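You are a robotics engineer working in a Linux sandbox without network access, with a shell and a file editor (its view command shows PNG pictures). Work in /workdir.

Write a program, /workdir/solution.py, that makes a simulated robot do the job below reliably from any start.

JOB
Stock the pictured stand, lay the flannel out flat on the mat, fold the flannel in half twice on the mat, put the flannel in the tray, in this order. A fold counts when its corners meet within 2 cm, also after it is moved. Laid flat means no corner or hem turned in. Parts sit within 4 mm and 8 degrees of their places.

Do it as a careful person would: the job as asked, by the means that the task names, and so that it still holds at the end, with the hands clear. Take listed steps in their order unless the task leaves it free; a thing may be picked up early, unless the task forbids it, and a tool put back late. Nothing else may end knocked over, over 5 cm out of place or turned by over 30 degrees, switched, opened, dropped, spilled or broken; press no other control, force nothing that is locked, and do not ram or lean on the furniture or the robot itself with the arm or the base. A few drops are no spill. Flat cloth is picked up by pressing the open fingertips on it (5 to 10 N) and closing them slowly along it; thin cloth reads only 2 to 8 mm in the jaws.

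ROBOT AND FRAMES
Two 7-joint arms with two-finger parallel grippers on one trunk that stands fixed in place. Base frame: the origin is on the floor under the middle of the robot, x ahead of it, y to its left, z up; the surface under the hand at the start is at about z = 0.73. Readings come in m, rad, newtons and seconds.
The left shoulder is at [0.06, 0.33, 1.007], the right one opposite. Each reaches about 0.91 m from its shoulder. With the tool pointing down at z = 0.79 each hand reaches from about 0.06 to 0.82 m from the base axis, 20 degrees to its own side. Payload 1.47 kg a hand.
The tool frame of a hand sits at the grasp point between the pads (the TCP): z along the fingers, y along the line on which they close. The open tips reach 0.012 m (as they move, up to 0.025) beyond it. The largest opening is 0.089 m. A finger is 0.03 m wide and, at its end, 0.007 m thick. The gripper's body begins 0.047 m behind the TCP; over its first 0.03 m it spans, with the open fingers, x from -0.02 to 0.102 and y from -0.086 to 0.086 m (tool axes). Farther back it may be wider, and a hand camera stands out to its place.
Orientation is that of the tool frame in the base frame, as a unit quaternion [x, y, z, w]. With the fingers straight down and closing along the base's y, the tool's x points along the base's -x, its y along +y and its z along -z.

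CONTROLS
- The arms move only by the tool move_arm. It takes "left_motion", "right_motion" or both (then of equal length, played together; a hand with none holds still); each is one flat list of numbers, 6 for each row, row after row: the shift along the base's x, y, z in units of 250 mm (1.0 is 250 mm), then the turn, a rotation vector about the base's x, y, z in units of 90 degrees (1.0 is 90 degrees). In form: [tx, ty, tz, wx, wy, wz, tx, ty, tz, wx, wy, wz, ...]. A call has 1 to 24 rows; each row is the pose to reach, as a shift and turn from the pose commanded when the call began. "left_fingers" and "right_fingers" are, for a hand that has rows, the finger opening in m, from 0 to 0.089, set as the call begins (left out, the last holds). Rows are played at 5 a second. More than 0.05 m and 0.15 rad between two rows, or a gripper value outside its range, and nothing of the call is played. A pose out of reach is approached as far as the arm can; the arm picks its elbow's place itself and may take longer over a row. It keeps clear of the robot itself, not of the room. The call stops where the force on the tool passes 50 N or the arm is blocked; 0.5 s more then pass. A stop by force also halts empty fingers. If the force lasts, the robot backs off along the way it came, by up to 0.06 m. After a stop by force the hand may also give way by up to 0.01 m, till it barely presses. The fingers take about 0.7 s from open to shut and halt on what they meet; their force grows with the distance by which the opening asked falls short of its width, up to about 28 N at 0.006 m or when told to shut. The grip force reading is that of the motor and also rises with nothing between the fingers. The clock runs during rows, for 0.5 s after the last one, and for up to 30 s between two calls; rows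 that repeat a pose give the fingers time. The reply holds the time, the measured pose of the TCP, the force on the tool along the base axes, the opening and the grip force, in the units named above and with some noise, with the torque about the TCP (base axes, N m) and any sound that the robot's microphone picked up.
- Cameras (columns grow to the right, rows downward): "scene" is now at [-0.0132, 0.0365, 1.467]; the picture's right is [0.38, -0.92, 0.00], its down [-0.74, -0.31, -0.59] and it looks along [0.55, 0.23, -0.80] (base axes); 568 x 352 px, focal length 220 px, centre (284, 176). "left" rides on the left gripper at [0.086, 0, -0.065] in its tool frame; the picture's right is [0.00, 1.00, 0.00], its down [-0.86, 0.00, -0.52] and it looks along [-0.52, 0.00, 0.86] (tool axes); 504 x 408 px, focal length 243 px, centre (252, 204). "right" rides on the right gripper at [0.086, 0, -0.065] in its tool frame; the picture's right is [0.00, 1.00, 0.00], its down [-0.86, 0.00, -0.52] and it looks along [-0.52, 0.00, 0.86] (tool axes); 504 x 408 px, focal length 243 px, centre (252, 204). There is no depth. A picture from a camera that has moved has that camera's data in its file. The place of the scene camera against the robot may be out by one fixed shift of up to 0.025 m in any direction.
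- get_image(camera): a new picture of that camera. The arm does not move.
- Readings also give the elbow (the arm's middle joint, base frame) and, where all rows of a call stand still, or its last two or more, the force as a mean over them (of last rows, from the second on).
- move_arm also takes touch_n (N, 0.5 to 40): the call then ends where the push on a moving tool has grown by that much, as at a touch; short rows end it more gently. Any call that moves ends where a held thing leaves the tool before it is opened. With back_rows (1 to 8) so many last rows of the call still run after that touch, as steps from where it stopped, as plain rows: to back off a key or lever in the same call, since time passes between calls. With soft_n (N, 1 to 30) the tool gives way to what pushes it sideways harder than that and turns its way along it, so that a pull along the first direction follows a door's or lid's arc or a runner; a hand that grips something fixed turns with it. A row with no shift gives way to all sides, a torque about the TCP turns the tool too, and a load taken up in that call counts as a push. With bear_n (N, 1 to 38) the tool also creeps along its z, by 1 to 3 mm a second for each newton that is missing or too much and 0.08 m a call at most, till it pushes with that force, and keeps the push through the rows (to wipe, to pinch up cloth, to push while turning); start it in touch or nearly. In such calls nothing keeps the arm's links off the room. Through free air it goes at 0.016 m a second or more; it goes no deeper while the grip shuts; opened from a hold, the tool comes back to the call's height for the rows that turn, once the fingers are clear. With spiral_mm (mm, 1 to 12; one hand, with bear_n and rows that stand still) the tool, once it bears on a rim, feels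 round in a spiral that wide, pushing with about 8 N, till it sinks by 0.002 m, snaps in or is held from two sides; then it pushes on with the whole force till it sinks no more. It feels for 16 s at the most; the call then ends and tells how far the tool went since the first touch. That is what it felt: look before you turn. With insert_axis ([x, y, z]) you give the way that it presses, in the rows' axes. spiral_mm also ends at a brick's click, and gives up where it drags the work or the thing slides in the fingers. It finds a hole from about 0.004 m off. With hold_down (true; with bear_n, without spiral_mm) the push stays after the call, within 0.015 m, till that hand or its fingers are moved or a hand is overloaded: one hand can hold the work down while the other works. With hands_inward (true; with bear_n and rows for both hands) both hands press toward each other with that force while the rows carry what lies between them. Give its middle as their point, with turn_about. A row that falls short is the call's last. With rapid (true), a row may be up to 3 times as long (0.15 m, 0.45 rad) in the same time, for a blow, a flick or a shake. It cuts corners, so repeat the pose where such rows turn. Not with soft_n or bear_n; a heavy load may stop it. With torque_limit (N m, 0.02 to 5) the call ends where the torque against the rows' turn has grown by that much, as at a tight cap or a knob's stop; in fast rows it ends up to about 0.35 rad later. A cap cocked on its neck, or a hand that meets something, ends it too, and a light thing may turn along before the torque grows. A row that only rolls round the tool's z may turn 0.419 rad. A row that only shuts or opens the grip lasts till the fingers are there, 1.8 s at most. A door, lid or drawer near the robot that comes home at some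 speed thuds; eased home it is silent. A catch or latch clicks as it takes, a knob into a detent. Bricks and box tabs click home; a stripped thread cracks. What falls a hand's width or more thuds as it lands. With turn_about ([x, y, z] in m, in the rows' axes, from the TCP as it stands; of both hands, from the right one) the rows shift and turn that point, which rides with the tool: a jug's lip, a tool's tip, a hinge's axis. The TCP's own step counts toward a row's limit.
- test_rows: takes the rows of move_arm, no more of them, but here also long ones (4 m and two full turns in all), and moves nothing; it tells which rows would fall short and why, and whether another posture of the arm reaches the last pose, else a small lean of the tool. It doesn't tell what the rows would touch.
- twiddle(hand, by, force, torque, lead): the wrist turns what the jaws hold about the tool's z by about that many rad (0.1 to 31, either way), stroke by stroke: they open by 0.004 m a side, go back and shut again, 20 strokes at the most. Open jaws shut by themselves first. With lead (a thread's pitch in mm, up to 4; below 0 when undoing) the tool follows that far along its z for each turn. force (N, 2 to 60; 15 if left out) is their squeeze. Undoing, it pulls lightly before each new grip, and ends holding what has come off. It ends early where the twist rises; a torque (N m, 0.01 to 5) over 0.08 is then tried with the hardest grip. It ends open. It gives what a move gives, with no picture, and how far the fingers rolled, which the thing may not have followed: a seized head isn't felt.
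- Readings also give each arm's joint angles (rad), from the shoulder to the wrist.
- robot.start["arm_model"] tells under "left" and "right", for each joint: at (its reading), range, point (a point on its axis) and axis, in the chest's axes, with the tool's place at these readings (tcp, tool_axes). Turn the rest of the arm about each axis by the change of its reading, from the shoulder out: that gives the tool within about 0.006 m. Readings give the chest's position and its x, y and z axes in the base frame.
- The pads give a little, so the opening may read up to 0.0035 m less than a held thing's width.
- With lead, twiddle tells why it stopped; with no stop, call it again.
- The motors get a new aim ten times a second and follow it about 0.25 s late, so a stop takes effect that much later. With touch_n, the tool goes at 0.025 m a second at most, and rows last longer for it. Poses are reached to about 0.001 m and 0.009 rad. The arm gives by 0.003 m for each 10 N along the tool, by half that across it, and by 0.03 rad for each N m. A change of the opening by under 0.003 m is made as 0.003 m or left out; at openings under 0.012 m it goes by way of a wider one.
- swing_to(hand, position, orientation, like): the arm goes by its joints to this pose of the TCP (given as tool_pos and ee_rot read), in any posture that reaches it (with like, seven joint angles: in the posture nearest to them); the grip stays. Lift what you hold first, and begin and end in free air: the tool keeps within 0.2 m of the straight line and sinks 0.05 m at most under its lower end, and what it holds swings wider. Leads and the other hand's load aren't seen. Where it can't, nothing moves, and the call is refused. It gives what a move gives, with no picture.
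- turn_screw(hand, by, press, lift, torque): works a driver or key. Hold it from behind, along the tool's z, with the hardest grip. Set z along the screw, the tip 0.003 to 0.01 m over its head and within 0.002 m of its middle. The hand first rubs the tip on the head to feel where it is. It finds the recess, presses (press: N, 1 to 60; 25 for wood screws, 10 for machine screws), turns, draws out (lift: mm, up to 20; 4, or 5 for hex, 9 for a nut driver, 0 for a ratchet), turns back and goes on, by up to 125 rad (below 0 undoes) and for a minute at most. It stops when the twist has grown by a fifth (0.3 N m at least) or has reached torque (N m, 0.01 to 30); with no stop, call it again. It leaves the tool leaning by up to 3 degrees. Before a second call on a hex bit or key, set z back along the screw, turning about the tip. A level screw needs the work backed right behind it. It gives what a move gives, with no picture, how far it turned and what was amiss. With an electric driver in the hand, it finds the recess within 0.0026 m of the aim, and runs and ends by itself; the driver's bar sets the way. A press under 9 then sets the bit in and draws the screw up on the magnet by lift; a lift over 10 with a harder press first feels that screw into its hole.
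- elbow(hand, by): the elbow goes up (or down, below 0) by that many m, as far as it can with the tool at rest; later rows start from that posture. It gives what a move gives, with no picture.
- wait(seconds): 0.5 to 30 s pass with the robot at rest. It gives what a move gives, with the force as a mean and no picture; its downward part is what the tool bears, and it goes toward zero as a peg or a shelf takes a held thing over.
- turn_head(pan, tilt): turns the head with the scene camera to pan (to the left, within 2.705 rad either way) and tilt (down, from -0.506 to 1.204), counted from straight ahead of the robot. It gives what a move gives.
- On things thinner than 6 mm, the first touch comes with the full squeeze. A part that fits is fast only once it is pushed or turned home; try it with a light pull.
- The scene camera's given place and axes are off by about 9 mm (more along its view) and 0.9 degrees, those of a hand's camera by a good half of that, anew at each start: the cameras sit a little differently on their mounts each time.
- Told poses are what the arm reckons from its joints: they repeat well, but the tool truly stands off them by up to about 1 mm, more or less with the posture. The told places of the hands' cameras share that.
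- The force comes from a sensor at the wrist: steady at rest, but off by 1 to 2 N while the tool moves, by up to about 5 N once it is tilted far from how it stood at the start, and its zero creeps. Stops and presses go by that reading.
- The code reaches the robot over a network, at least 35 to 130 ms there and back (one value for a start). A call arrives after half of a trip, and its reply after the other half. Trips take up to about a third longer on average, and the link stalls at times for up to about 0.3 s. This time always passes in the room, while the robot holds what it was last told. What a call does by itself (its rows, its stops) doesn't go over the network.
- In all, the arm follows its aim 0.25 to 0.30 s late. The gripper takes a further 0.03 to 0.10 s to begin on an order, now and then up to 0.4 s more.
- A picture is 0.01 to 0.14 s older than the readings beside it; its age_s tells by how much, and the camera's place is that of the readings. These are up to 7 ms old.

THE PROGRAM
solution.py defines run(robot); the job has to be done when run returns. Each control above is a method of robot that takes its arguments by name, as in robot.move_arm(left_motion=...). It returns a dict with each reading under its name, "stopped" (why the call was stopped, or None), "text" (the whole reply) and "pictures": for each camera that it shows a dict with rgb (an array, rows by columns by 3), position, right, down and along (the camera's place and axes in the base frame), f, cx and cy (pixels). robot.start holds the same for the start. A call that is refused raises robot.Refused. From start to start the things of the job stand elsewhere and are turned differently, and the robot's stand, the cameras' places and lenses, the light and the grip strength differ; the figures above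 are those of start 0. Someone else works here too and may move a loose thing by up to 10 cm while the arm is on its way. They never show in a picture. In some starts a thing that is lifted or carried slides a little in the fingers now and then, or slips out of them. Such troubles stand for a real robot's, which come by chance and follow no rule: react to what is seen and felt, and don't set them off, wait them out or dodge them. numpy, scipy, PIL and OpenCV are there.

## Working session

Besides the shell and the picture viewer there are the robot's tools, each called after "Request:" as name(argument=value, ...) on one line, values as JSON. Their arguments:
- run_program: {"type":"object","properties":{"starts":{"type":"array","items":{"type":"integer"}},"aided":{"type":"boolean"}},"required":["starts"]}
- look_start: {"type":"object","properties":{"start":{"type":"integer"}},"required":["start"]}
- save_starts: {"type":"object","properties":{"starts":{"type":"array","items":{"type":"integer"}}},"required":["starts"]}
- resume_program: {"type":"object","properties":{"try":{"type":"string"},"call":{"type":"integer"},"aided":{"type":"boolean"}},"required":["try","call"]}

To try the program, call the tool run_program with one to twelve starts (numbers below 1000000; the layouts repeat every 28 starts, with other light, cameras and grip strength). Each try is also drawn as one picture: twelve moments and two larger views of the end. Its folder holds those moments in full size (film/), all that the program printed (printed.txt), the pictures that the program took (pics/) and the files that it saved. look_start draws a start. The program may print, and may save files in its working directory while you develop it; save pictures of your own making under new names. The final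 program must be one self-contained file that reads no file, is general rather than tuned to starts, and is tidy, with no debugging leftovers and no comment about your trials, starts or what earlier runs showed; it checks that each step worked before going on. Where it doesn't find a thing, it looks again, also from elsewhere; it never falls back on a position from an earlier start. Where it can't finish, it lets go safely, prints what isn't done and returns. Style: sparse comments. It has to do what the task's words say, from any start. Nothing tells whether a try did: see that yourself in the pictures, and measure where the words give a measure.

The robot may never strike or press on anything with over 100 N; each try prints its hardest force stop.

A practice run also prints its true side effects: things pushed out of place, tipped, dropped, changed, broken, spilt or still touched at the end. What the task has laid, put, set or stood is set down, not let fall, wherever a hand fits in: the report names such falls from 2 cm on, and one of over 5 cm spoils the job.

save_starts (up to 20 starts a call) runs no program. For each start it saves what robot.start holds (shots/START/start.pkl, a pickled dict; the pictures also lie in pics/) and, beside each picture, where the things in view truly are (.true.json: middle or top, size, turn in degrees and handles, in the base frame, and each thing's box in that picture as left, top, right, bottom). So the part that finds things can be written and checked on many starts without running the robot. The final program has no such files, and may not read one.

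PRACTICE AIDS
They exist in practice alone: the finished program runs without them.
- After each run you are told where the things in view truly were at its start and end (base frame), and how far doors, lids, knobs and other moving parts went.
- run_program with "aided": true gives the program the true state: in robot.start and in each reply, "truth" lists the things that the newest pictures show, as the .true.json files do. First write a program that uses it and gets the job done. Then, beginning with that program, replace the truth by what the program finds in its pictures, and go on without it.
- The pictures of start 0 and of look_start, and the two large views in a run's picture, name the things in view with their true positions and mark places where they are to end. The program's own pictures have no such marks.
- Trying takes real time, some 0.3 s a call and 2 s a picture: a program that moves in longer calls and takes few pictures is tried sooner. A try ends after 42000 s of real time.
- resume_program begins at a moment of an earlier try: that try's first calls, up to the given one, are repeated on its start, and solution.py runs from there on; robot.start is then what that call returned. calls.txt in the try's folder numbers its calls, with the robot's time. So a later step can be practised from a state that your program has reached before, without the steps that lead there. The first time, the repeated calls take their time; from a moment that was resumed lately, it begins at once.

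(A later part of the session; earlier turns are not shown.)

```bash
cd /workdir; sed -n 1,330p src/50_cloth.py
```

```text
# ---------------------------------------------------------------- handling the flannel

# depth: how far in from a hem or crease the cloth is held. overlap: how far in from its side. gap, gathered: the openings
# between which the pressed fingers gather a ridge. drift: how far the hand moves inward meanwhile, so that the outer finger
# sweeps an edge up. tilt: sets both fingertips down. press: the push. rise: how far the hand lifts off before it shuts.
# top: the cloth's height.
Bite = namedtuple("Bite", "depth overlap gap gathered drift tilt press rise top")
HEM = Bite(0.034, 0.012, 0.044, 0.012, 0.016, 0.02, 6, 0, 0.002)
SHEET = Bite(0.018, 0.012, 0.048, 0.022, 0, 0, 6, 0.006, 0.002)
CREASE = Bite(0.018, 0.01, 0.052, 0.026, 0, 0, 8, 0.0075, 0.004)
LAYERS = Bite(0.026, 0.02, 0.05, 0.01, 0, 0, 0, 0, 0.004)
PACKET = Bite(0.036, 0.012, 0.048, 0.012, 0.018, 0.04, 7, 0, 0.007)
STOWED = PACKET._replace(gap=0.042, drift=0.015)
STROKE = Bite(0, 0, 0, 0, 0, 0, 3, 0, 0.007)
LEANS = sorted(grid(np.linspace(-0.7, 0.7, 15), np.linspace(-0.4, 0.4, 9)), key=lambda lean: lean ** 2 @ [1, 3])
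Stop = namedtuple("Stop", "place height yaw")
Spot = namedtuple("Spot", "middle way run_up")
Step = namedtuple("Step", "do worked repeatable height top name")


class Pinch(namedtuple("Pinch", "hand mark offset inset yaw inward bite cost")):
    """A pinch beside a mark, which is a point of the flannel's outline."""

    @staticmethod
    def across(hand, mark, along, inward, bite, flip, inset=0.0):
        offset = inward * (bite.depth - bite.gap / 2) * (bite.drift > 0) + along * (bite.overlap + inset)
        yaw = wrap(angle_of(along) + flip, azimuth(hand, mark + offset) - PI)
        return Pinch(hand, mark, offset, inset, yaw, inward, bite, 1.0 * (flip != 0) + 20 * inset)

    @property
    def held(self):
        return self.mark + self.offset + self.inward * self.bite.drift

    def with_bite(self, **changes):
        return self._replace(bite=self.bite._replace(**changes))

    def pose(self, z):
        return Pose.by_point(vec(self.mark + self.offset, z), self.yaw, self.inward * self.bite.tilt)


def abreast(middle, facing, span):
    """The places of the two hands side by side."""
    return {hand: middle + side * span / 2 * left_of(heading(facing)) for hand, side in zip(HANDS, (1, -1))}


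def trailing(length, run_up, floor=0.0):
    """How far short of their last place, and how high, the hands pass as they lay down cloth that hangs by length.
    The lower hem touches down at a glancing angle, so that it is dragged out straight and not turned under."""
    return [(length + run_up, length + 0.04), (length + run_up, length + 0.006), (length - 0.025, length - 0.019),
            (0.03, floor + 0.035), (0.012, floor + 0.016), (0, floor + 0.008)]


class Hands:
    """Pinches, carries and lets go of cloth."""

    def __init__(self, bench):
        self.bench, self.rig = bench, bench.rig
        self.holding, self.missed, self.touched = {}, [], False

    # ---- planning

    def lack(self, hand, pose, gap):
        """By how much reach and room fall short at a pose, in m."""
        elbow_room = norm((pose.point([0, 0, -0.25]) - SHOULDER[hand])[:2]) - 0.225
        slacks = [reach_slack(hand, pose) - 0.012, elbow_room, 0.08 * (wrist_slack(hand, pose) - 0.28),
                  3 * self.bench.hand_room(pose, gap, 0, floor=TABLE - 0.005)]
        return -sum(min(0, slack) for slack in slacks)

    def strain(self, pinch):
        """How awkward a pinch is: more so over the board's edge or where one has missed, impossible over the tray's rim."""
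        pose, partner = pinch.pose(self.bench.support(pinch.held) + 0.005), other_hand(pinch.hand)
        swept = pose.point(grid((-0.017, 0, 0.017), np.linspace(-1, 1, 9) * (pinch.bite.gap / 2 + 0.009), [tip_reach(0)]))
        tray, board, lack = self.bench[TRAY].inset(swept), self.bench[BOARD].inset(swept), self.lack(pinch.hand, pose, pinch.bite.gap)
        if lack > 0.008 or tray.min() < 0.004 and tray.max() > 0 or partner in self.holding and apart(pose, self.rig.aim[partner]) < 0.008:
            return np.inf
        misses = sum(norm(pinch.held - other.held) < 0.03 and abs(wrap(pinch.yaw - other.yaw, 0, PI)) < 0.3 for other in self.missed)
        return pinch.cost + 0.6 * misses + 100 * lack + 2 * (board.min() < 0 < board.max())

    def posture(self, hand, stop, way):
        """The most upright pose for a stop, leaning along the way rather than aside, with its cost."""
        best = (np.inf, None)
        for ahead, aside in LEANS:
            cost = ahead ** 2 + 3 * aside ** 2
            if cost > best[0]:
                break
            height = TABLE + stop.height + 0.017 * (abs(ahead) + abs(aside))
            pose = Pose.by_point(vec(stop.place, height), stop.yaw, ahead * way + aside * left_of(way))
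            best = min(best, (cost + 200 * self.lack(hand, pose, 0.028), pose), key=lambda option: option[0])
        crossed = max(0, -stop.place[1] * np.sign(SHOULDER[hand][1]) - 0.3)
        return best[0] + 8 * crossed, best[1]

    def routes(self, stops, way):
        """The hands' poses for their stops, and how awkward they are at the worst."""
        postures = {hand: [self.posture(hand, stop, way) for stop in stops[hand]] for hand in stops}
        routes = {hand: [pose for _, pose in postures[hand]] for hand in stops}
        crowding = max(max(0, 0.012 - apart(a, b)) for a, b in zip(*routes.values())) if len(routes) > 1 else 0
        return routes, sum(max(cost for cost, _ in postures[hand]) for hand in stops) + 1000 * crowding

    def best_pair(self, options, stops_of, way, limit):
        """The easiest pair of pinches, of each hand's options, with which the stops can be reached; with its cost."""
        rated = [[(self.strain(pinch), pinch) for pinch in options[hand]] for hand in HANDS]
        best = (limit, None)
        for (first, left), (second, right) in sorted(itertools.product(*rated), key=lambda pair: pair[0][0] + pair[1][0])[:12]:
            if first + second >= best[0]:
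                break
            pair = {"left": left, "right": right}
            best = min(best, (first + second + self.routes(stops_of(pair), way)[1], pair), key=lambda option: option[0])
        return best

    # ---- handling

    def holds(self):
        """Whether each hand that had cloth still has it."""
        kept = {hand: pinch for hand, pinch in self.holding.items() if self.rig.gap(hand) > 0.001}
        whole, self.holding = len(kept) == len(self.holding), kept
        return whole

    def tips(self, hand):
        return self.rig.pose(hand).point([0, 0, tip_reach(0)])

    def hover(self, pinch):
        arrived = self.bench.travel(pinch.hand, pinch.pose(self.bench.support(pinch.held) + 0.06), fingers=pinch.bite.gap)
        if arrived:
            self.rig.raise_elbow(pinch.hand)
        else:
            self.missed.append(pinch)
        return arrived

    def press(self, pinches):
        """Sets the open fingertips on the cloth. Returns whether they bear on it."""
        rig, force, self.touched = self.rig, max(pinch.bite.press for pinch in pinches), True
        rig.move({pinch.hand: [pinch.pose(self.bench.support(pinch.held) + pinch.bite.top + 0.003)] for pinch in pinches}, step=0.012, rest=1)
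        return self.bear([pinch.hand for pinch in pinches], force)

    def bear(self, hands, force):
        return any(self.rig.stay(hands, 7, bear_n=force) and all(self.rig.force(hand)[2] > 0.4 * force for hand in hands) for _ in range(3))

    def tilt_down(self, pinch):
        """Tilts a hand that presses on a heap of cloth till its outer finger touches the ground beside it."""
        rig, hand, gap = self.rig, pinch.hand, pinch.bite.gap
        for _ in range(2):
            ends = rig.pose(hand).point(grid([0], (-gap / 2 - 0.003, gap / 2 + 0.003), [tip_reach(gap)]))
            aloft = ends[:, 2].min() - self.bench.support(pinch.held)
            dbg("  aloft", hand, round(aloft * 1000, 1))
            if aloft > 0.001:
                pinch = pinch.with_bite(tilt=pinch.bite.tilt + min(0.15, (aloft + 0.0005) / (gap + 0.006)))
                rig.go(hand, pinch.pose(self.tips(hand)[2]), rest=1)
                self.bear([hand], pinch.bite.press)
            else:
                break

    def close(self, pinches, bearing):
        """Closes the pressed fingers step by step and lifts a little. Returns whether each hand has caught cloth."""
        rig, bite, hands = self.rig, pinches[0].bite, [pinch.hand for pinch in pinches]
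        steps = max(1, round((bite.gap - bite.gathered) / 0.008))
        for opening in np.linspace(bite.gap, bite.gathered, steps + 1)[1:]:
            if bearing:
                rig.move({pinch.hand: [rig.aim[pinch.hand].moved(vec(pinch.inward * bite.drift / steps, 0))] for pinch in pinches},
                         fingers=opening, bear_n=bite.press)
                bearing = not rig.now["stopped"]
        if bearing:
            if bite.rise:
                rig.move({hand: [rig.aim[hand].moved(bite.rise * UP)] for hand in hands}, rest=1)
            rig.stay(hands, 1, fingers=0)
            dbg("  shut", [rig.gap(hand) for hand in hands])
            dbg_look(self, "shut", hands)
        rig.move({pinch.hand: [Pose.by_point(self.tips(pinch.hand) + 0.02 * UP, pinch.yaw)] for pinch in pinches}, step=0.008, rest=1)
        dbg("pinch", bearing, hands, [rig.gap(hand) for hand in hands])
        self.holding.update((pinch.hand, pinch) for pinch in pinches if bearing and 0.0015 <= rig.gap(pinch.hand) < 0.016)
        empty = [pinch for pinch in pinches if pinch.hand not in self.holding]
        self.missed += empty
        if empty:
            rig.stay([pinch.hand for pinch in empty], 3, fingers=bite.gap)
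        return not empty

    def take_tip(self, pinch):
        """Goes over a tip of the flannel, follows it if it has shifted and pinches it. Returns whether the hand holds it."""
        for _ in range(4):
            if self.strain(pinch) == np.inf or not self.hover(pinch):
                break
            into = unit(pinch.held - pinch.mark)
            near = Outline(self.rig.look(pinch.hand), pinch.mark, 0.24, self.bench.support(pinch.held) - TABLE + pinch.bite.top)
            tip = near.tip_near(pinch.mark, into)
            dbg("near", pinch.hand, None if tip is None else (tip - pinch.mark) * 1000, corner_truth(pinch.mark if tip is None else tip))
            if tip is not None and self.strain(pinch._replace(mark=tip)) < np.inf:
                pinch = pinch._replace(mark=tip)
            if near.covers(pinch.mark + pinch.offset):
                bearing = self.press([pinch])
                if bearing and pinch.bite.drift and not near.covers(pinch.mark + pinch.offset - pinch.inward * pinch.bite.gap / 2):
                    self.tilt_down(pinch)
                if self.close([pinch], bearing):
                    return True
                pinch = pinch._replace(offset=pinch.offset + 0.007 * into)
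            elif near.found:
                pinch = pinch._replace(mark=near.outermost(pinch.mark, -into))
            else:
                break
        self.missed.append(pinch)
        return False

    def take_together(self, pinches):
        """Pinches with the hovering hands at once. Returns whether each has a full ridge of cloth; one that jams the jaws loses its inner layers."""
        return self.close(pinches, self.press(pinches)) and all(0.0018 < self.rig.gap(pinch.hand) < 0.0095 for pinch in pinches)

    def take_layers(self, crease, hems):
        """Pinches two layers at their open hems. Lifting their crease raises a ridge in both; nearly shut fingers run down it
        to the hems and sink, which nests the outer layer on the inner one."""
        rig, hand, along, span = self.rig, hems.hand, unit(hems.held - crease.held), norm(hems.held - crease.held)

        def astride(distance, height, lean):
            return Pose.by_point(vec(crease.held + distance * along, TABLE + height), hems.yaw, -lean * along)

        def raised(height, lean):
            return Pose.by_point(vec(crease.held, TABLE + height), crease.yaw, lean * along)

        rig.go(hand, astride(0.08, 0.102, 0.5), fingers=hems.bite.gap)
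        rig.go(crease.hand, raised(0.075, 0.15), step=0.008, rest=1)
        rig.go(hand, astride(0.056, 0.072, 0.5), astride(0.048, 0.049, 0.5), step=0.01, rest=1)
        rig.stay(hand, 3, fingers=hems.bite.gathered)
        for low, high, lean, step in ((0.033, 0.075, 0.13, 0.008), (0.013, 0.055, 0.22, 0.005)):
            rig.move({hand: [astride(span - 0.013, low, 0.3)], crease.hand: [raised(high, lean)]}, step=step, rest=2)
        rig.stay(hand, 1, fingers=0)
        dbg_look(self, "shut", [hand])
        dbg("pinch", True, [hand], [rig.gap(hand)])
        self.holding[hand] = hems
        return self.holds() and 0.0032 < rig.gap(hand) < 0.009

    def take_both(self, pair, outline):
        """Pinches with both hands, if the flannel still lies as outlined. Returns whether both hold it."""
        self.bench.park("left")
        if not (self.hover(pair["right"]) and self.hover(pair["left"]) and outline.unmoved([self.rig.look(hand) for hand in HANDS])):
            return False
        if pair["right"].bite is LAYERS:
            return self.take_together([pair["left"]]) and self.take_layers(pair["left"], pair["right"])
        return self.take_together(list(pair.values()))

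    def carry(self, stops, way, step, rest=0, **options):
        """Takes the held cloth through stops. Returns whether all went well."""
        done = self.rig.move(self.routes(stops, way)[0], step=step, rest=rest, **options)
        if not done and self.rig.bumped():
            self.bench.bumps += 1
        return self.holds() and (done or "touch_n" in options)

    def near_tray(self, places):
        return self.bench[TRAY].inset(np.array(places)).max() > -0.07

    def drag(self, hand, stop, way):
        """Draws held cloth along the table, or well above the tray's rim where that is near."""
        start = stop._replace(place=self.tips(hand)[:2], yaw=self.rig.aim[hand].yaw)
        stops = [end._replace(height=0.06) for end in (start, stop)] if self.near_tray([start.place, stop.place]) else [stop]
        return self.carry({hand: stops}, way, 0.018, rest=1)

    def release(self, way, sweep=0.0):
        """Opens the hands and lifts them; with a sweep, the rear fingers first stroke the pinched hem flat."""
        rig, hands = self.rig, sorted(self.holding)
        ends = {hand: Stop(self.tips(hand)[:2], self.tips(hand)[2] - TABLE, rig.aim[hand].yaw) for hand in hands}
        middle = np.mean([end.place for end in ends.values()], 0)
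        rig.stay(hands, 2, fingers=0.028)
        self.holding = {}
        strokes = [([(0.005, 0), (0.5 * sweep, -0.004), (sweep, -0.004)], 0.006)] if sweep else []
        for path, step in strokes + [([(sweep + 0.004, 0.012), (sweep + 0.012, 0.05)], 0.014)]:
            self.carry({hand: [Stop(end.place + way * ahead + 0.16 * min(ahead, sweep) * unit(end.place - middle), end.height + up, end.yaw)
                               for ahead, up in path] for hand, end in ends.items()}, way, step, rest=1)

    def let_go(self):
        """Sets down whatever cloth the hands still hold; what hangs from them is trailed over the mat toward the robot."""
        self.holds()
        for hand in set(HANDS) - set(self.holding):
            if self.holding:
                self.rig.go(hand, self.rig.aim[hand].moved(0.03 * UP), fingers=0.03)
                self.bench.park(hand)
        if self.holding:
            pinches, mat, tips = dict(self.holding), self.bench[MAT].p, {hand: self.tips(hand) for hand in self.holding}
            middle = np.mean(list(tips.values()), 0)
            way, up = -unit(sum(pinch.inward for pinch in pinches.values())), middle[2] - TABLE
            end, path = vec(max(middle[0], mat[0] - 0.2), middle[1]), []
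            if up > 0.08:
                way, end = vec(-1, 0), vec(mat[0] - 0.13, np.clip(middle[1], mat[1] - 0.05, mat[1] + 0.03))
                path.append((min(up, 0.3) - 0.02, up))
            places = {hand: tip[:2] + end - middle[:2] for hand, tip in tips.items()}
            cramped = self.near_tray(list(places.values()))
            path.append((0, 0.028 if cramped else self.bench.support(end) - TABLE + 0.012))
            self.carry({hand: [Stop(place - short * way, height, self.rig.aim[hand].yaw) for short, height in path]
                        for hand, place in places.items()}, way, 0.025, rest=1)
            self.holding = pinches
            self.release(way, 0.03 * (not cramped and all(pinch.bite.top < PACKET.top for pinch in pinches.values())))


class Folder(Hands):
    """Spreads the flannel, folds it twice and lays it in the tray."""
    HANDY = vec(0.38, 0.16)
    MOST_STEPS = 28

    def __init__(self, bench):
        super().__init__(bench)
        self.place, self.laid_edge = bench[MAT].p[:2], []
        self.repeats, self.doubts, self.leeway = 0, 0, 0.0
        self.peeled = False

    def look(self, height=0.42, top=HEM.top):
        """The outline from above; where it is cut off or missing, the hand looks again from elsewhere."""
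        bench, place, found = self.bench, self.place, []
        hand = "left" if place[1] > 0.03 else "right"
        bench.park(other_hand(hand))
        bench.unwind(hand)
        for attempt, shift in enumerate([(0, 0), (0, 0), (0.05, -0.15), (-0.1, 0.15), (0.1, 0.1), (-0.1, -0.1)]):
            view = bench.view_of(hand, place, height + 0.02 * min(attempt, 3), -PI / 2, 0.12)
            outline = Outline(view, place, 0.9, bench.support(place) - TABLE + top)
            found += [outline] * bool(outline.found)
            if outline.whole and (norm(outline.middle - place) < 0.07 or attempt > 0):
                break
            place, height = outline.middle if outline.found else bench[MAT].p[:2] + shift, 0.42
            if outline.found and not outline.whole:
                place = place + 0.025 * (attempt + 1) * unit(outline.points[~outline.seen].mean(0) - place)
        if not found:
            raise Trouble("the flannel was not found")
        outline = found[-1] if found[-1].whole else max(found, key=lambda outline: outline.area)
        self.place = outline.middle
        dbg("outline %.3f uneven %.1f" % (outline.area / SIDE ** 2, 1000 * outline.unevenness()), outline.size, cloth_truth(), "fill %.3f" % (outline.area / outline.size.prod()), outline.whole)
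        return outline

    def in_tray(self, outline):
        return self.bench[TRAY].inset(outline.middle)[0] > 0

    def spot(self, toward, length, width, run_up):
        """A handy place on the mat for a rectangle that is laid along a heading, clear of other things and with room for the run-up."""
        bench, options = self.bench, []
        rim = np.array([vec(place * [length, width] / 2, 0.008) for place in grid(*[np.linspace(-1, 1, 11)] * 2) if np.abs(place).max() > 0.99])
        touchdown = grid([-length / 2 - run_up], np.linspace(-width, width, 11) / 2, [0])
```

```bash
cd /workdir; sed -n 331,640p src/50_cloth.py
```

```text
        leeway = MAT.size[:2] / 2 - turned(toward).apply(rim).max(0)[:2]
        for x, y, turn in grid(np.linspace(-leeway[0], leeway[0], 17), np.linspace(-leeway[1], leeway[1], 23), (-0.1, -0.05, 0, 0.05, 0.1)):
            middle = bench[MAT].p + [x, y, 0]
            points, line = (turned(toward + turn).apply(part) + middle for part in (rim, touchdown))
            rooms = vec(bench[MAT].inset(points).min() + 0.006, -bench[TRAY].inset(points).max() - 0.02, 0.003 - bench[BOARD].inset(points).max(),
                        bench[STAND].distance(points).min(), bench[LEAFLET].distance(points).min() - 0.04)
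            short = max(0, bench[TRAY].inset(line).max() + 0.005, bench[LEAFLET].inset(line).max() + 0.005)
            far_right = points[np.argmax(points @ [1, -1, 0])]
            stretch = rises(norm((far_right - SHOULDER["right"])[:2]), 0.685, 0.703) * (length == SIDE)
            handiness = 2 * np.abs(middle[:2] - self.HANDY).sum() + 0.5 * (abs(turn) + stretch) + 10 * max(0, middle[1] - 0.3)
            options.append((np.exp(-rooms / 0.012).sum() + handiness + 6 * short, Spot(middle[:2], heading(toward + turn), max(0.03, run_up - short))))
        return min(options, key=lambda option: option[0])[1]

    # ---- laying it out flat

    @staticmethod
    def pinches(hand, tip, side):
        """Ways of pinching a tip: a flat one across the hem that leaves it on that side, a rolled one across its point."""
        rolled = 1 - rises(tip.angle, 0.9, 1.3)
        for (twist, inset), flip in itertools.product(((0, 0), (0.4, 0), (-0.4, 0), (0.8, 0), (1.2, 0), (0, 0.009), (0, 0.022)), (0, PI)):
            along = heading(angle_of(tip.ways[side]) + side * (rolled * tip.angle / 2 + twist))
            flat = Pinch.across(hand, tip.p, along, side * left_of(along), HEM, flip, inset)
            share = max(rolled, rises(twist, 0.2, 0.8))
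            offset = (1 - share) * flat.offset + share * 0.022 * unit(tip.ways[1] + tip.ways[-1])
            cost = 0.1 * (flip != 0) + 1.2 * abs(twist) + 45 * inset
            yield flat._replace(offset=offset, cost=cost).with_bite(drift=HEM.drift * (share < 0.5))

    @staticmethod
    def laying(pair, spot, span):
        """The stops that trail the hanging flannel onto the mat, from its far side toward the robot."""
        facing, length = angle_of(-spot.way), SIDE - HEM.depth
        turn = wrap(facing + PI / 2 - angle_of(pair["left"].mark - pair["right"].mark))
        path = [(length - 0.07, length + 0.04)] + trailing(length, spot.run_up)
        middle = spot.middle + left_of(spot.way) * (pair["left"].inset - pair["right"].inset) / 2
        return {hand: [Stop(abreast(middle - (short + SIDE / 2 - length) * spot.way, facing, span)[hand], up,
                            wrap(facing + PI / 2, pinch.yaw + turn, PI)) for short, up in path] for hand, pinch in pair.items()}

    def lifting(self, pair, spot, span):
        """The stops that lift the held hem from where the hands are and turn it across the spot."""
        tips, stops = {hand: self.tips(hand)[:2] for hand in HANDS}, {hand: [] for hand in HANDS}
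        across, middle = tips["left"] - tips["right"], (tips["left"] + tips["right"]) / 2
        top = {hand: laying[0] for hand, laying in self.laying(pair, spot, span).items()}
        goal, turn = (top["left"].place + top["right"].place) / 2, wrap(angle_of(spot.way) - PI / 2 - angle_of(across))
        for share, rise in ((0, 0.2), (0.15, 0.45), (0.4, 0.7), (0.7, 0.9), (1, 1)):
            places = abreast(middle + share * (goal - middle), angle_of(-spot.way) - (1 - share) * turn, span + (1 - rise) * (norm(across) - span))
            for hand in HANDS:
                stops[hand].append(Stop(places[hand], top[hand].height * rise, pair[hand].yaw + share * (top[hand].yaw - pair[hand].yaw)))
        return stops

    def choose(self, outline, spot):
        """The best pinches at the two ends of a hem, in the order in which to make them; None if no hem can be taken."""
        def stops_of(pair):
            return {hand: stops[2::4] for hand, stops in self.laying(pair, spot, SIDE - 2 * HEM.overlap).items()}

        def joins(ends, *tips):
            return all(any(norm(tip.p - end) < 0.045 for end in ends) for tip in tips)

        # Taking the edge just laid again only helps a flannel that is nearly open; an open one gains by being turned over.
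        again = np.interp(outline.area / SIDE ** 2, (0.84, 0.88, 0.94, 0.97), (3, -1, -1, 2.5)) + 1.5 * self.repeats
        loose = outline.open_side()
        hems = sorted(((cost + again * joins(self.laid_edge, a, b) - 3 * joins(loose, a, b), a, b) for cost, a, b in outline.hems()),
                      key=lambda hem: hem[0])
        best = (hems[0][0] + 4 if hems else 0, None, False)
        for (cost, a, b), (first, second) in itertools.product(hems, (HANDS, HANDS[::-1])):
            turn = abs(wrap(angle_of(spot.way) - PI / 2 - angle_of(a.p - b.p if first == "left" else b.p - a.p)))
            cost += 0.3 * turn
            if cost < best[0] and turn < 1.9:
                options = {first: list(self.pinches(first, a, 1)), second: list(self.pinches(second, b, -1))}
                strain, pair = self.best_pair(options, stops_of, -spot.way, best[0] - cost)
                if pair:
                    best = (cost + strain, [pair[first], pair[second]][::1 if a.angle < b.angle else -1], joins(self.laid_edge, a, b))
        dbg("choose %.2f" % best[0], best[1] and [(p.hand, p.mark, round(p.yaw, 2), p.bite.drift > 0, corner_truth(p.mark)) for p in best[1]])
        self.repeats = (self.repeats + 1) * best[2]
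        return best[1]

    def take_hem(self, first, second):
        """Pinches one tip, draws it aside if the other hand needs the room, and pinches the other."""
        self.bench.park(second.hand)
        if not self.take_tip(first):
            return False
        away = unit(first.mark - second.mark)
        for shift in np.arange(0, 0.13, 0.02):
            stop = Stop(self.holding[first.hand].held + away * shift, 0.02 + 0.012 * (shift > 0), first.yaw)
            pose = self.posture(first.hand, stop, away)[1]
            if min(apart(pose, second.pose(TABLE + up)) for up in (0, 0.06)) > 0.025:
                break
        if shift > 0 and not self.drag(first.hand, stop, away):
            return False
        return self.take_tip(second) and len(self.holding) == 2

    def lay(self, pair, spot):
        """Lifts the held hem, draws it taut and lays the flannel on the spot."""
        way, widest = -spot.way, SIDE + 0.008 - sum(HEM.overlap + pinch.inset for pinch in pair.values())
        span = min(norm(self.tips("left") - self.tips("right")), widest - 0.015)
        while span < 0.25 and self.routes(self.lifting(pair, spot, span), way)[1] > 2:
            span += 0.02
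        if not self.carry(self.lifting(pair, spot, span), way, 0.035, rest=2):
            return
        if not self.carry({hand: stops[:1] for hand, stops in self.laying(pair, spot, widest).items()}, way, 0.003, touch_n=4):
            return
        dbg("stretched", span, norm(self.tips("left") - self.tips("right")), self.rig.gap("left"), self.rig.gap("right"))
        laying = self.laying(pair, spot, norm(self.tips("left") - self.tips("right")) - 0.005)
        if not self.carry({hand: stops[:3] for hand, stops in laying.items()}, way, 0.025, rest=3):
            return
        dbg_look(self, "hang")
        if self.carry({hand: stops[3:] for hand, stops in laying.items()}, way, 0.026, rest=2):
            self.place, self.laid_edge, self.missed = spot.middle, [self.tips(hand)[:2] + 0.02 * spot.way for hand in HANDS], []
            self.release(spot.way, HEM.depth + 0.026)

    def draw(self, outline):
        """Draws a tip of the flannel out, and toward the place where both hands reach well."""
        shift, mat, options = (self.HANDY + self.bench[MAT].p[:2]) / 2 - outline.middle, self.bench[MAT].p[:2], []
        for tip, hand, side in itertools.product(outline.tips, HANDS, (1, -1)):
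            outward = unit(tip.p - outline.middle)
            goal = np.clip(tip.p + shift + 0.05 * outward, mat - 0.17, mat + 0.17)
            for pinch in self.pinches(hand, tip, side):
                stop = Stop(goal, 0.03, wrap(pinch.yaw, azimuth(hand, goal) - PI))
                if abs(stop.yaw - pinch.yaw) < 1:
                    options.append((self.strain(pinch) + tip.angle - 15 * outward @ (goal - tip.p), pinch, stop))
        options = [(cost + self.posture(pinch.hand, stop, pinch.inward)[0], pinch, stop)
                   for cost, pinch, stop in sorted(options, key=lambda option: option[0])[:12] if cost < np.inf]
        if not options:
            raise Trouble("the flannel lies where no hand can pinch it")
        _, pinch, stop = min(options, key=lambda option: option[0])
        dbg("draw", pinch.hand, pinch.mark, stop.place, corner_truth(pinch.mark))
        self.bench.park(other_hand(pinch.hand))
        if self.take_tip(pinch) and self.drag(pinch.hand, stop, pinch.inward):
            self.place = (outline.middle + stop.place) / 2

    def peel(self, outline, spot):
        """Lifts only the top of a packet, near its open far side, so that it falls open. Returns whether the hands took it."""
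        along = unit(outline.box[2] - outline.box[3])
        options = {hand: [Pinch.across(hand, mark - 0.04 * left_of(along), side * along, -left_of(along), SHEET, flip) for flip in (0, PI)]
                   for hand, mark, side in zip(HANDS, outline.box[:1:-1], (1, -1))}
        pair = self.best_pair(options, lambda pair: self.laying(pair, spot, SIDE / 2), -spot.way, 8)[1]
        dbg("peel", pair and [(p.mark, round(p.yaw, 2)) for p in pair.values()])
        if pair and self.take_both(pair, outline):
            self.lay(pair, spot)
        return self.touched

    def spread(self, outline):
        """One step toward a flat flannel: a hem is taken and laid afresh or, if none can be, a tip is drawn out."""
        if self.in_tray(outline) and self.is_loose_packet(outline) and (self.even_out(outline) or self.touched):
            return False
        spot = self.spot(PI, SIDE, SIDE, 0.08)
        dbg("spot", spot.middle - self.bench[MAT].p[:2], spot)
        self.peeled = self.laid_edge and not self.peeled and outline.is_folded(SIDE / 2, SIDE / 2, 0.035) and self.peel(outline, spot)
        if self.peeled:
            return True
        pinches = self.choose(outline, spot)
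        if pinches is None:
            self.draw(outline)
        elif self.take_hem(*pinches):
            self.lay({pinch.hand: pinch for pinch in pinches}, spot)
        return True

    def is_flat(self, outline):
        """Whether it lies open and square on the mat. The near corners may stand up a little, as the pinches left them; the far
        ones must not be turned under, nor the right one, which ends up at the bottom, be curled."""
        def curl(corner):
            height = outline.curl(corner, self.bench.view_of("left", corner, 0.13, -1.0, 1.0))
            dbg("curl %.1f" % (1000 * height), corner_truth(corner))
            return height

        dbg("flat %.1f %.1f" % (1000 * outline.unevenness(), 1000 * outline.shear()), (1000 * outline.bluntness()).round())
        if outline.unevenness() > 0.03 or self.bench[MAT].inset(outline.corners).min() < -0.012:
            return False
        slack, blunt = 0.002 * min(self.doubts, 4), outline.bluntness()
        flat = (outline.unevenness() < 0.012 + 1.5 * slack and blunt[:2].max() < 0.0105 + slack and blunt[2:].max() < 0.011 + self.leeway
                and outline.shear() < 0.009 + slack and curl(outline.corners[2]) < 0.009 + slack)
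        self.doubts = 0 if flat else self.doubts + 1
        return flat

    # ---- folding and stowing

    def moving(self, pair, spot):
        """The stops that lift the flannel by a crease till it hangs, and trail it down on a spot."""
        left, right = (pair[hand].held for hand in HANDS)
        turn, span, stops = wrap(angle_of(spot.way) - PI / 2 - angle_of(left - right)), 0.99 * norm(left - right), {}
        aside = left_of(spot.way) * (sum(pinch.offset for pinch in pair.values()) @ turned(-turn).apply(vec(left_of(spot.way), 0))[:2]) / 2
        floor = self.bench.support(spot.middle) - TABLE + pair["left"].bite.top / 2
        for hand, pinch in pair.items():
            length = SIDE / 2 - pinch.bite.depth + pinch.bite.drift
            end = spot.middle + spot.way * (length - SIDE / 4) + aside
            path = [(end - spot.way * short, up, turn) for short, up in trailing(length, spot.run_up, floor)]
            shares = np.arange(0, 1, 0.55 / max(abs(turn), 0.55))
            path = [((1 - share) * (left + right) / 2 + share * path[0][0], path[0][1], share * turn) for share in shares] + path
            stops[hand] = [Stop(abreast(place, angle_of(left - right) - PI / 2 + twist, span)[hand], up, pinch.yaw + twist) for place, up, twist in path]
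        return stops

    def take_up(self, outline, marks, bites, spot):
        """Lifts the flannel by the line between two marks and brings it to where it starts to trail. Returns whether it did."""
        along = unit(marks[1] - marks[0])
        options = {hand: [Pinch.across(hand, mark, side * along, left_of(along), bite, flip, inset)
                          for flip, inset in grid((0, PI), (0, 0.017, 0.034, 0.05) if bite is SHEET else [0])]
                   for hand, mark, bite, side in zip(HANDS, marks, bites, (1, -1))}
        cost, pair = self.best_pair(options, lambda pair: self.moving(pair, spot), spot.way, 12)
        dbg("plan", round(cost, 2), spot, pair and [(p.mark, round(p.yaw, 2)) for p in pair.values()])
        if not (pair and self.take_both(pair, outline)):
            return False
        self.place = spot.middle
        return self.carry({hand: stops[:-5] for hand, stops in self.moving(pair, spot).items()}, spot.way, 0.022, rest=1)

    def take_packet(self, outline, spot):
        return self.take_up(outline, outline.crease_ends(), [STOWED if self.in_tray(outline) else PACKET] * 2, spot)

    def lay_down(self, spot):
        """Trails the hanging flannel onto a spot. Returns whether both hands brought it there."""
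        dbg_look(self, "high")
        stops = self.moving(self.holding, spot)
        if not (self.carry({hand: stops[hand][-6:-4] for hand in HANDS}, spot.way, 0.02, rest=2)
                and self.carry({hand: stops[hand][-4:] for hand in HANDS}, spot.way, 0.024, rest=1)):
            return False
        dbg_look(self, "down")
        self.place, self.laid_edge = spot.middle, [self.tips(hand)[:2] + 0.02 * spot.way for hand in HANDS]
        self.release(spot.way)
        return True

    def first_fold(self, outline):
        """Lifts the flannel by its middle so that its halves hang together, turns it and lays it down as a strip with the crease
        on the left and the near half, whose corners were pinched last, underneath."""
        spot = self.spot(PI / 2, SIDE / 2, SIDE, 0.11)
        return self.take_up(outline, outline.midline(3), (SHEET, SHEET), spot) and self.lay_down(spot)

    def second_fold(self, outline):
        """Folds the strip in the same way, to a packet with the new crease toward the robot."""
        spot = self.spot(PI, SIDE / 2, SIDE / 2, 0.11)
        return self.take_up(outline, outline.midline(3), (CREASE, LAYERS), spot) and self.lay_down(spot)

    def even_out(self, outline):
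        """Hangs the packet from its crease and lays it down again, which draws the slack out of its layers."""
        spot = self.spot(PI, SIDE / 2, SIDE / 2, 0.11)
        return self.take_packet(outline, spot) and self.lay_down(spot)

    def draw_top(self, outline, length=0.01):
        """Strokes the packet's top layer, which a pinch at the crease leaves short, toward its corner."""
        rig, way = self.rig, unit(outline.box[2] - outline.box[1])
        place = outline.box[2] - 0.052 * way + 0.038 * left_of(way)
        stroke = Pinch("right", place, vec(0, 0), 0, wrap(angle_of(way) + PI / 2, azimuth("right", place) - PI, PI), way, STROKE, 0)
        self.bench.park("left")
        if not self.hover(stroke):
            return False
        done = self.press([stroke]) and rig.go("right", rig.aim["right"].moved(vec(length * way, 0)), step=0.002, rest=2, bear_n=STROKE.press)
        rig.go("right", rig.aim["right"].moved(0.03 * UP), step=0.01, rest=1)
        return done

    def stow(self, outline):
        """Carries the packet by its crease and draws it into the tray over the far rim."""
        def spot_in(tray):
            return Spot(tray.p[:2], -heading(tray_heading(tray)), 0.08)

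        tray = Clearer(self.bench).find_tray()
        if not self.take_packet(outline, spot_in(tray)):
            return False
        seen = find_level(TRAY, [self.rig.look(hand) for hand in HANDS], tray.p, np.arange(0, PI / 2, 0.04))
        dbg("tray from above", seen.score, against_truth(seen))
        if seen.score > 0.3 and 0.008 < norm(seen.p - tray.p) < 0.13:
            tray = self.bench.note(seen)
        return self.lay_down(spot_in(tray))

    def is_strip(self, outline):
        return outline.is_folded(SIDE / 2, SIDE, self.leeway)

    def is_packet(self, outline):
        return outline.is_folded(SIDE / 2, SIDE / 2, self.leeway)

    @staticmethod
    def is_loose_packet(outline):
        return outline.is_folded(SIDE / 2, SIDE / 2, 0.022)

    def is_stowed(self, outline):
        tray = fit(self.bench[TRAY], [outline.view], (8, 6, 4, 3, 2), LEVEL)
        dbg("tray at last", tray.score, against_truth(tray), tray.inset(outline.points).min())
        inside = tray.score > 0.3 and tray.inset(outline.points).min() > 0.003
        return inside and outline.is_folded(SIDE / 2, SIDE / 2, self.leeway + 0.001)

    def run(self):
        """Does one step at a time and looks. A step that fails is repeated if it can be; else the flannel is laid out afresh."""
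        def untouched_sheet(outline):
            return not self.touched and outline.unevenness() < 0.016

        def untouched_strip(outline):
            return not self.touched and outline.is_folded(SIDE / 2, SIDE, self.leeway + 0.004)

        steps = [Step(self.spread, self.is_flat, None, 0.42, HEM.top, "lay the flannel out flat"),
                 Step(self.first_fold, self.is_strip, untouched_sheet, 0.35, CREASE.top, "fold the flannel once"),
                 Step(self.second_fold, self.is_loose_packet, untouched_strip, 0.28, PACKET.top, "fold the flannel again"),
                 Step(self.even_out, self.is_packet, self.is_loose_packet, 0.28, PACKET.top, "bring the flannel's corners together"),
                 Step(self.stow, self.is_stowed, self.is_loose_packet, 0.3, PACKET.top, "put the flannel in the tray")]
        self.bench.lowest = TABLE + 0.13
        Clearer(self.bench).run()
        done, stalls, outline = 0, 0, self.look()
        for count in range(self.MOST_STEPS):
            step, self.touched, self.leeway = steps[done], False, 0.0003 * max(0, count - 8)
            finished = step.do(outline)
            self.let_go()
            outline = self.look(step.height, step.top)
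            if finished and step.worked(outline):
                done, stalls = done + 1, 0
            elif done and stalls < 2 and step.repeatable(outline):
                stalls += 1
            else:
                done = 0
            dbg("STEP", step.name, "->", done, "t=%.0f" % self.rig.now["t"])
            if done == len(steps):
                return
        raise Trouble("it could not " + steps[done].name)
```

```bash
cd /workdir; diff -r dev/src_v10 dev/src_v11
```

```text
diff -r dev/src_v10/50_cloth.py dev/src_v11/50_cloth.py
12c12
< LAYERS = Bite(0.026, 0.017, 0.05, 0.01, 0, 0, 0, 0, 0.004)
---
> LAYERS = Bite(0.026, 0.02, 0.05, 0.01, 0, 0, 0, 0, 0.004)
14a15
> STROKE = Bite(0, 0, 0, 0, 0, 0, 3, 0, 0.007)
213c214
<         def raised(height, lean=0.0):
---
>         def raised(height, lean):
216,218c217,219
<         rig.go(hand, astride(0.08, 0.112, 0.5), fingers=hems.bite.gap)
<         rig.go(crease.hand, raised(0.085, 0.15), step=0.008, rest=1)
<         rig.go(hand, astride(0.056, 0.082, 0.5), astride(0.048, 0.059, 0.5), step=0.01, rest=1)
---
>         rig.go(hand, astride(0.08, 0.102, 0.5), fingers=hems.bite.gap)
>         rig.go(crease.hand, raised(0.075, 0.15), step=0.008, rest=1)
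>         rig.go(hand, astride(0.056, 0.072, 0.5), astride(0.048, 0.049, 0.5), step=0.01, rest=1)
220,221c221,222
<         for low, high, step in ((0.039, 0.085, 0.008), (0.016, 0.062, 0.005)):
<             rig.move({hand: [astride(span - 0.015, low, 0.33)], crease.hand: [raised(high)]}, step=step, rest=2)
---
>         for low, high, lean, step in ((0.033, 0.075, 0.13, 0.008), (0.013, 0.055, 0.22, 0.005)):
>             rig.move({hand: [astride(span - 0.013, low, 0.3)], crease.hand: [raised(high, lean)]}, step=step, rest=2)
487,490c488,492
<         """Whether it lies open and square on the mat, with its far corners, which end up on the outside of the packet, not curled up."""
<         def curl(index, yaw):
<             height = outline.curl(outline.corners[index], self.bench.view_of("left", outline.corners[index], 0.13, yaw, 1.0))
<             dbg("curl %.1f" % (1000 * height), corner_truth(outline.corners[index]))
---
>         """Whether it lies open and square on the mat. The near corners may stand up a little, as the pinches left them; the far
>         ones must not be turned under, nor the right one, which ends up at the bottom, be curled."""
>         def curl(corner):
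>             height = outline.curl(corner, self.bench.view_of("left", corner, 0.13, -1.0, 1.0))
>             dbg("curl %.1f" % (1000 * height), corner_truth(corner))
494c496
<         if max(outline.unevenness() - 0.011, outline.bluntness().max() - 0.0095) > self.leeway:
---
>         if outline.unevenness() > 0.03 or self.bench[MAT].inset(outline.corners).min() < -0.012:
496,501c498,502
<         if self.bench[MAT].inset(outline.corners).min() < -0.012:
<             return False
<         limit = 0.0065 + 0.0015 * self.doubts
<         even = 0.8 * outline.shear() < limit and curl(2, -1.0) < limit and curl(3, 1.0 - 2 * PI) < limit
<         self.doubts = 0 if even else self.doubts + 1
<         return even
---
>         slack, blunt = 0.002 * min(self.doubts, 4), outline.bluntness()
>         flat = (outline.unevenness() < 0.012 + 1.5 * slack and blunt[:2].max() < 0.0105 + slack and blunt[2:].max() < 0.011 + self.leeway
>                 and outline.shear() < 0.009 + slack and curl(outline.corners[2]) < 0.009 + slack)
>         self.doubts = 0 if flat else self.doubts + 1
>         return flat
562a564,575
> 
>     def draw_top(self, outline, length=0.01):
>         """Strokes the packet's top layer, which a pinch at the crease leaves short, toward its corner."""
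>         rig, way = self.rig, unit(outline.box[2] - outline.box[1])
>         place = outline.box[2] - 0.052 * way + 0.038 * left_of(way)
>         stroke = Pinch("right", place, vec(0, 0), 0, wrap(angle_of(way) + PI / 2, azimuth("right", place) - PI, PI), way, STROKE, 0)
>         self.bench.park("left")
>         if not self.hover(stroke):
>             return False
>         done = self.press([stroke]) and rig.go("right", rig.aim["right"].moved(vec(length * way, 0)), step=0.002, rest=2, bear_n=STROKE.press)
>         rig.go("right", rig.aim["right"].moved(0.03 * UP), step=0.01, rest=1)
>         return done
```

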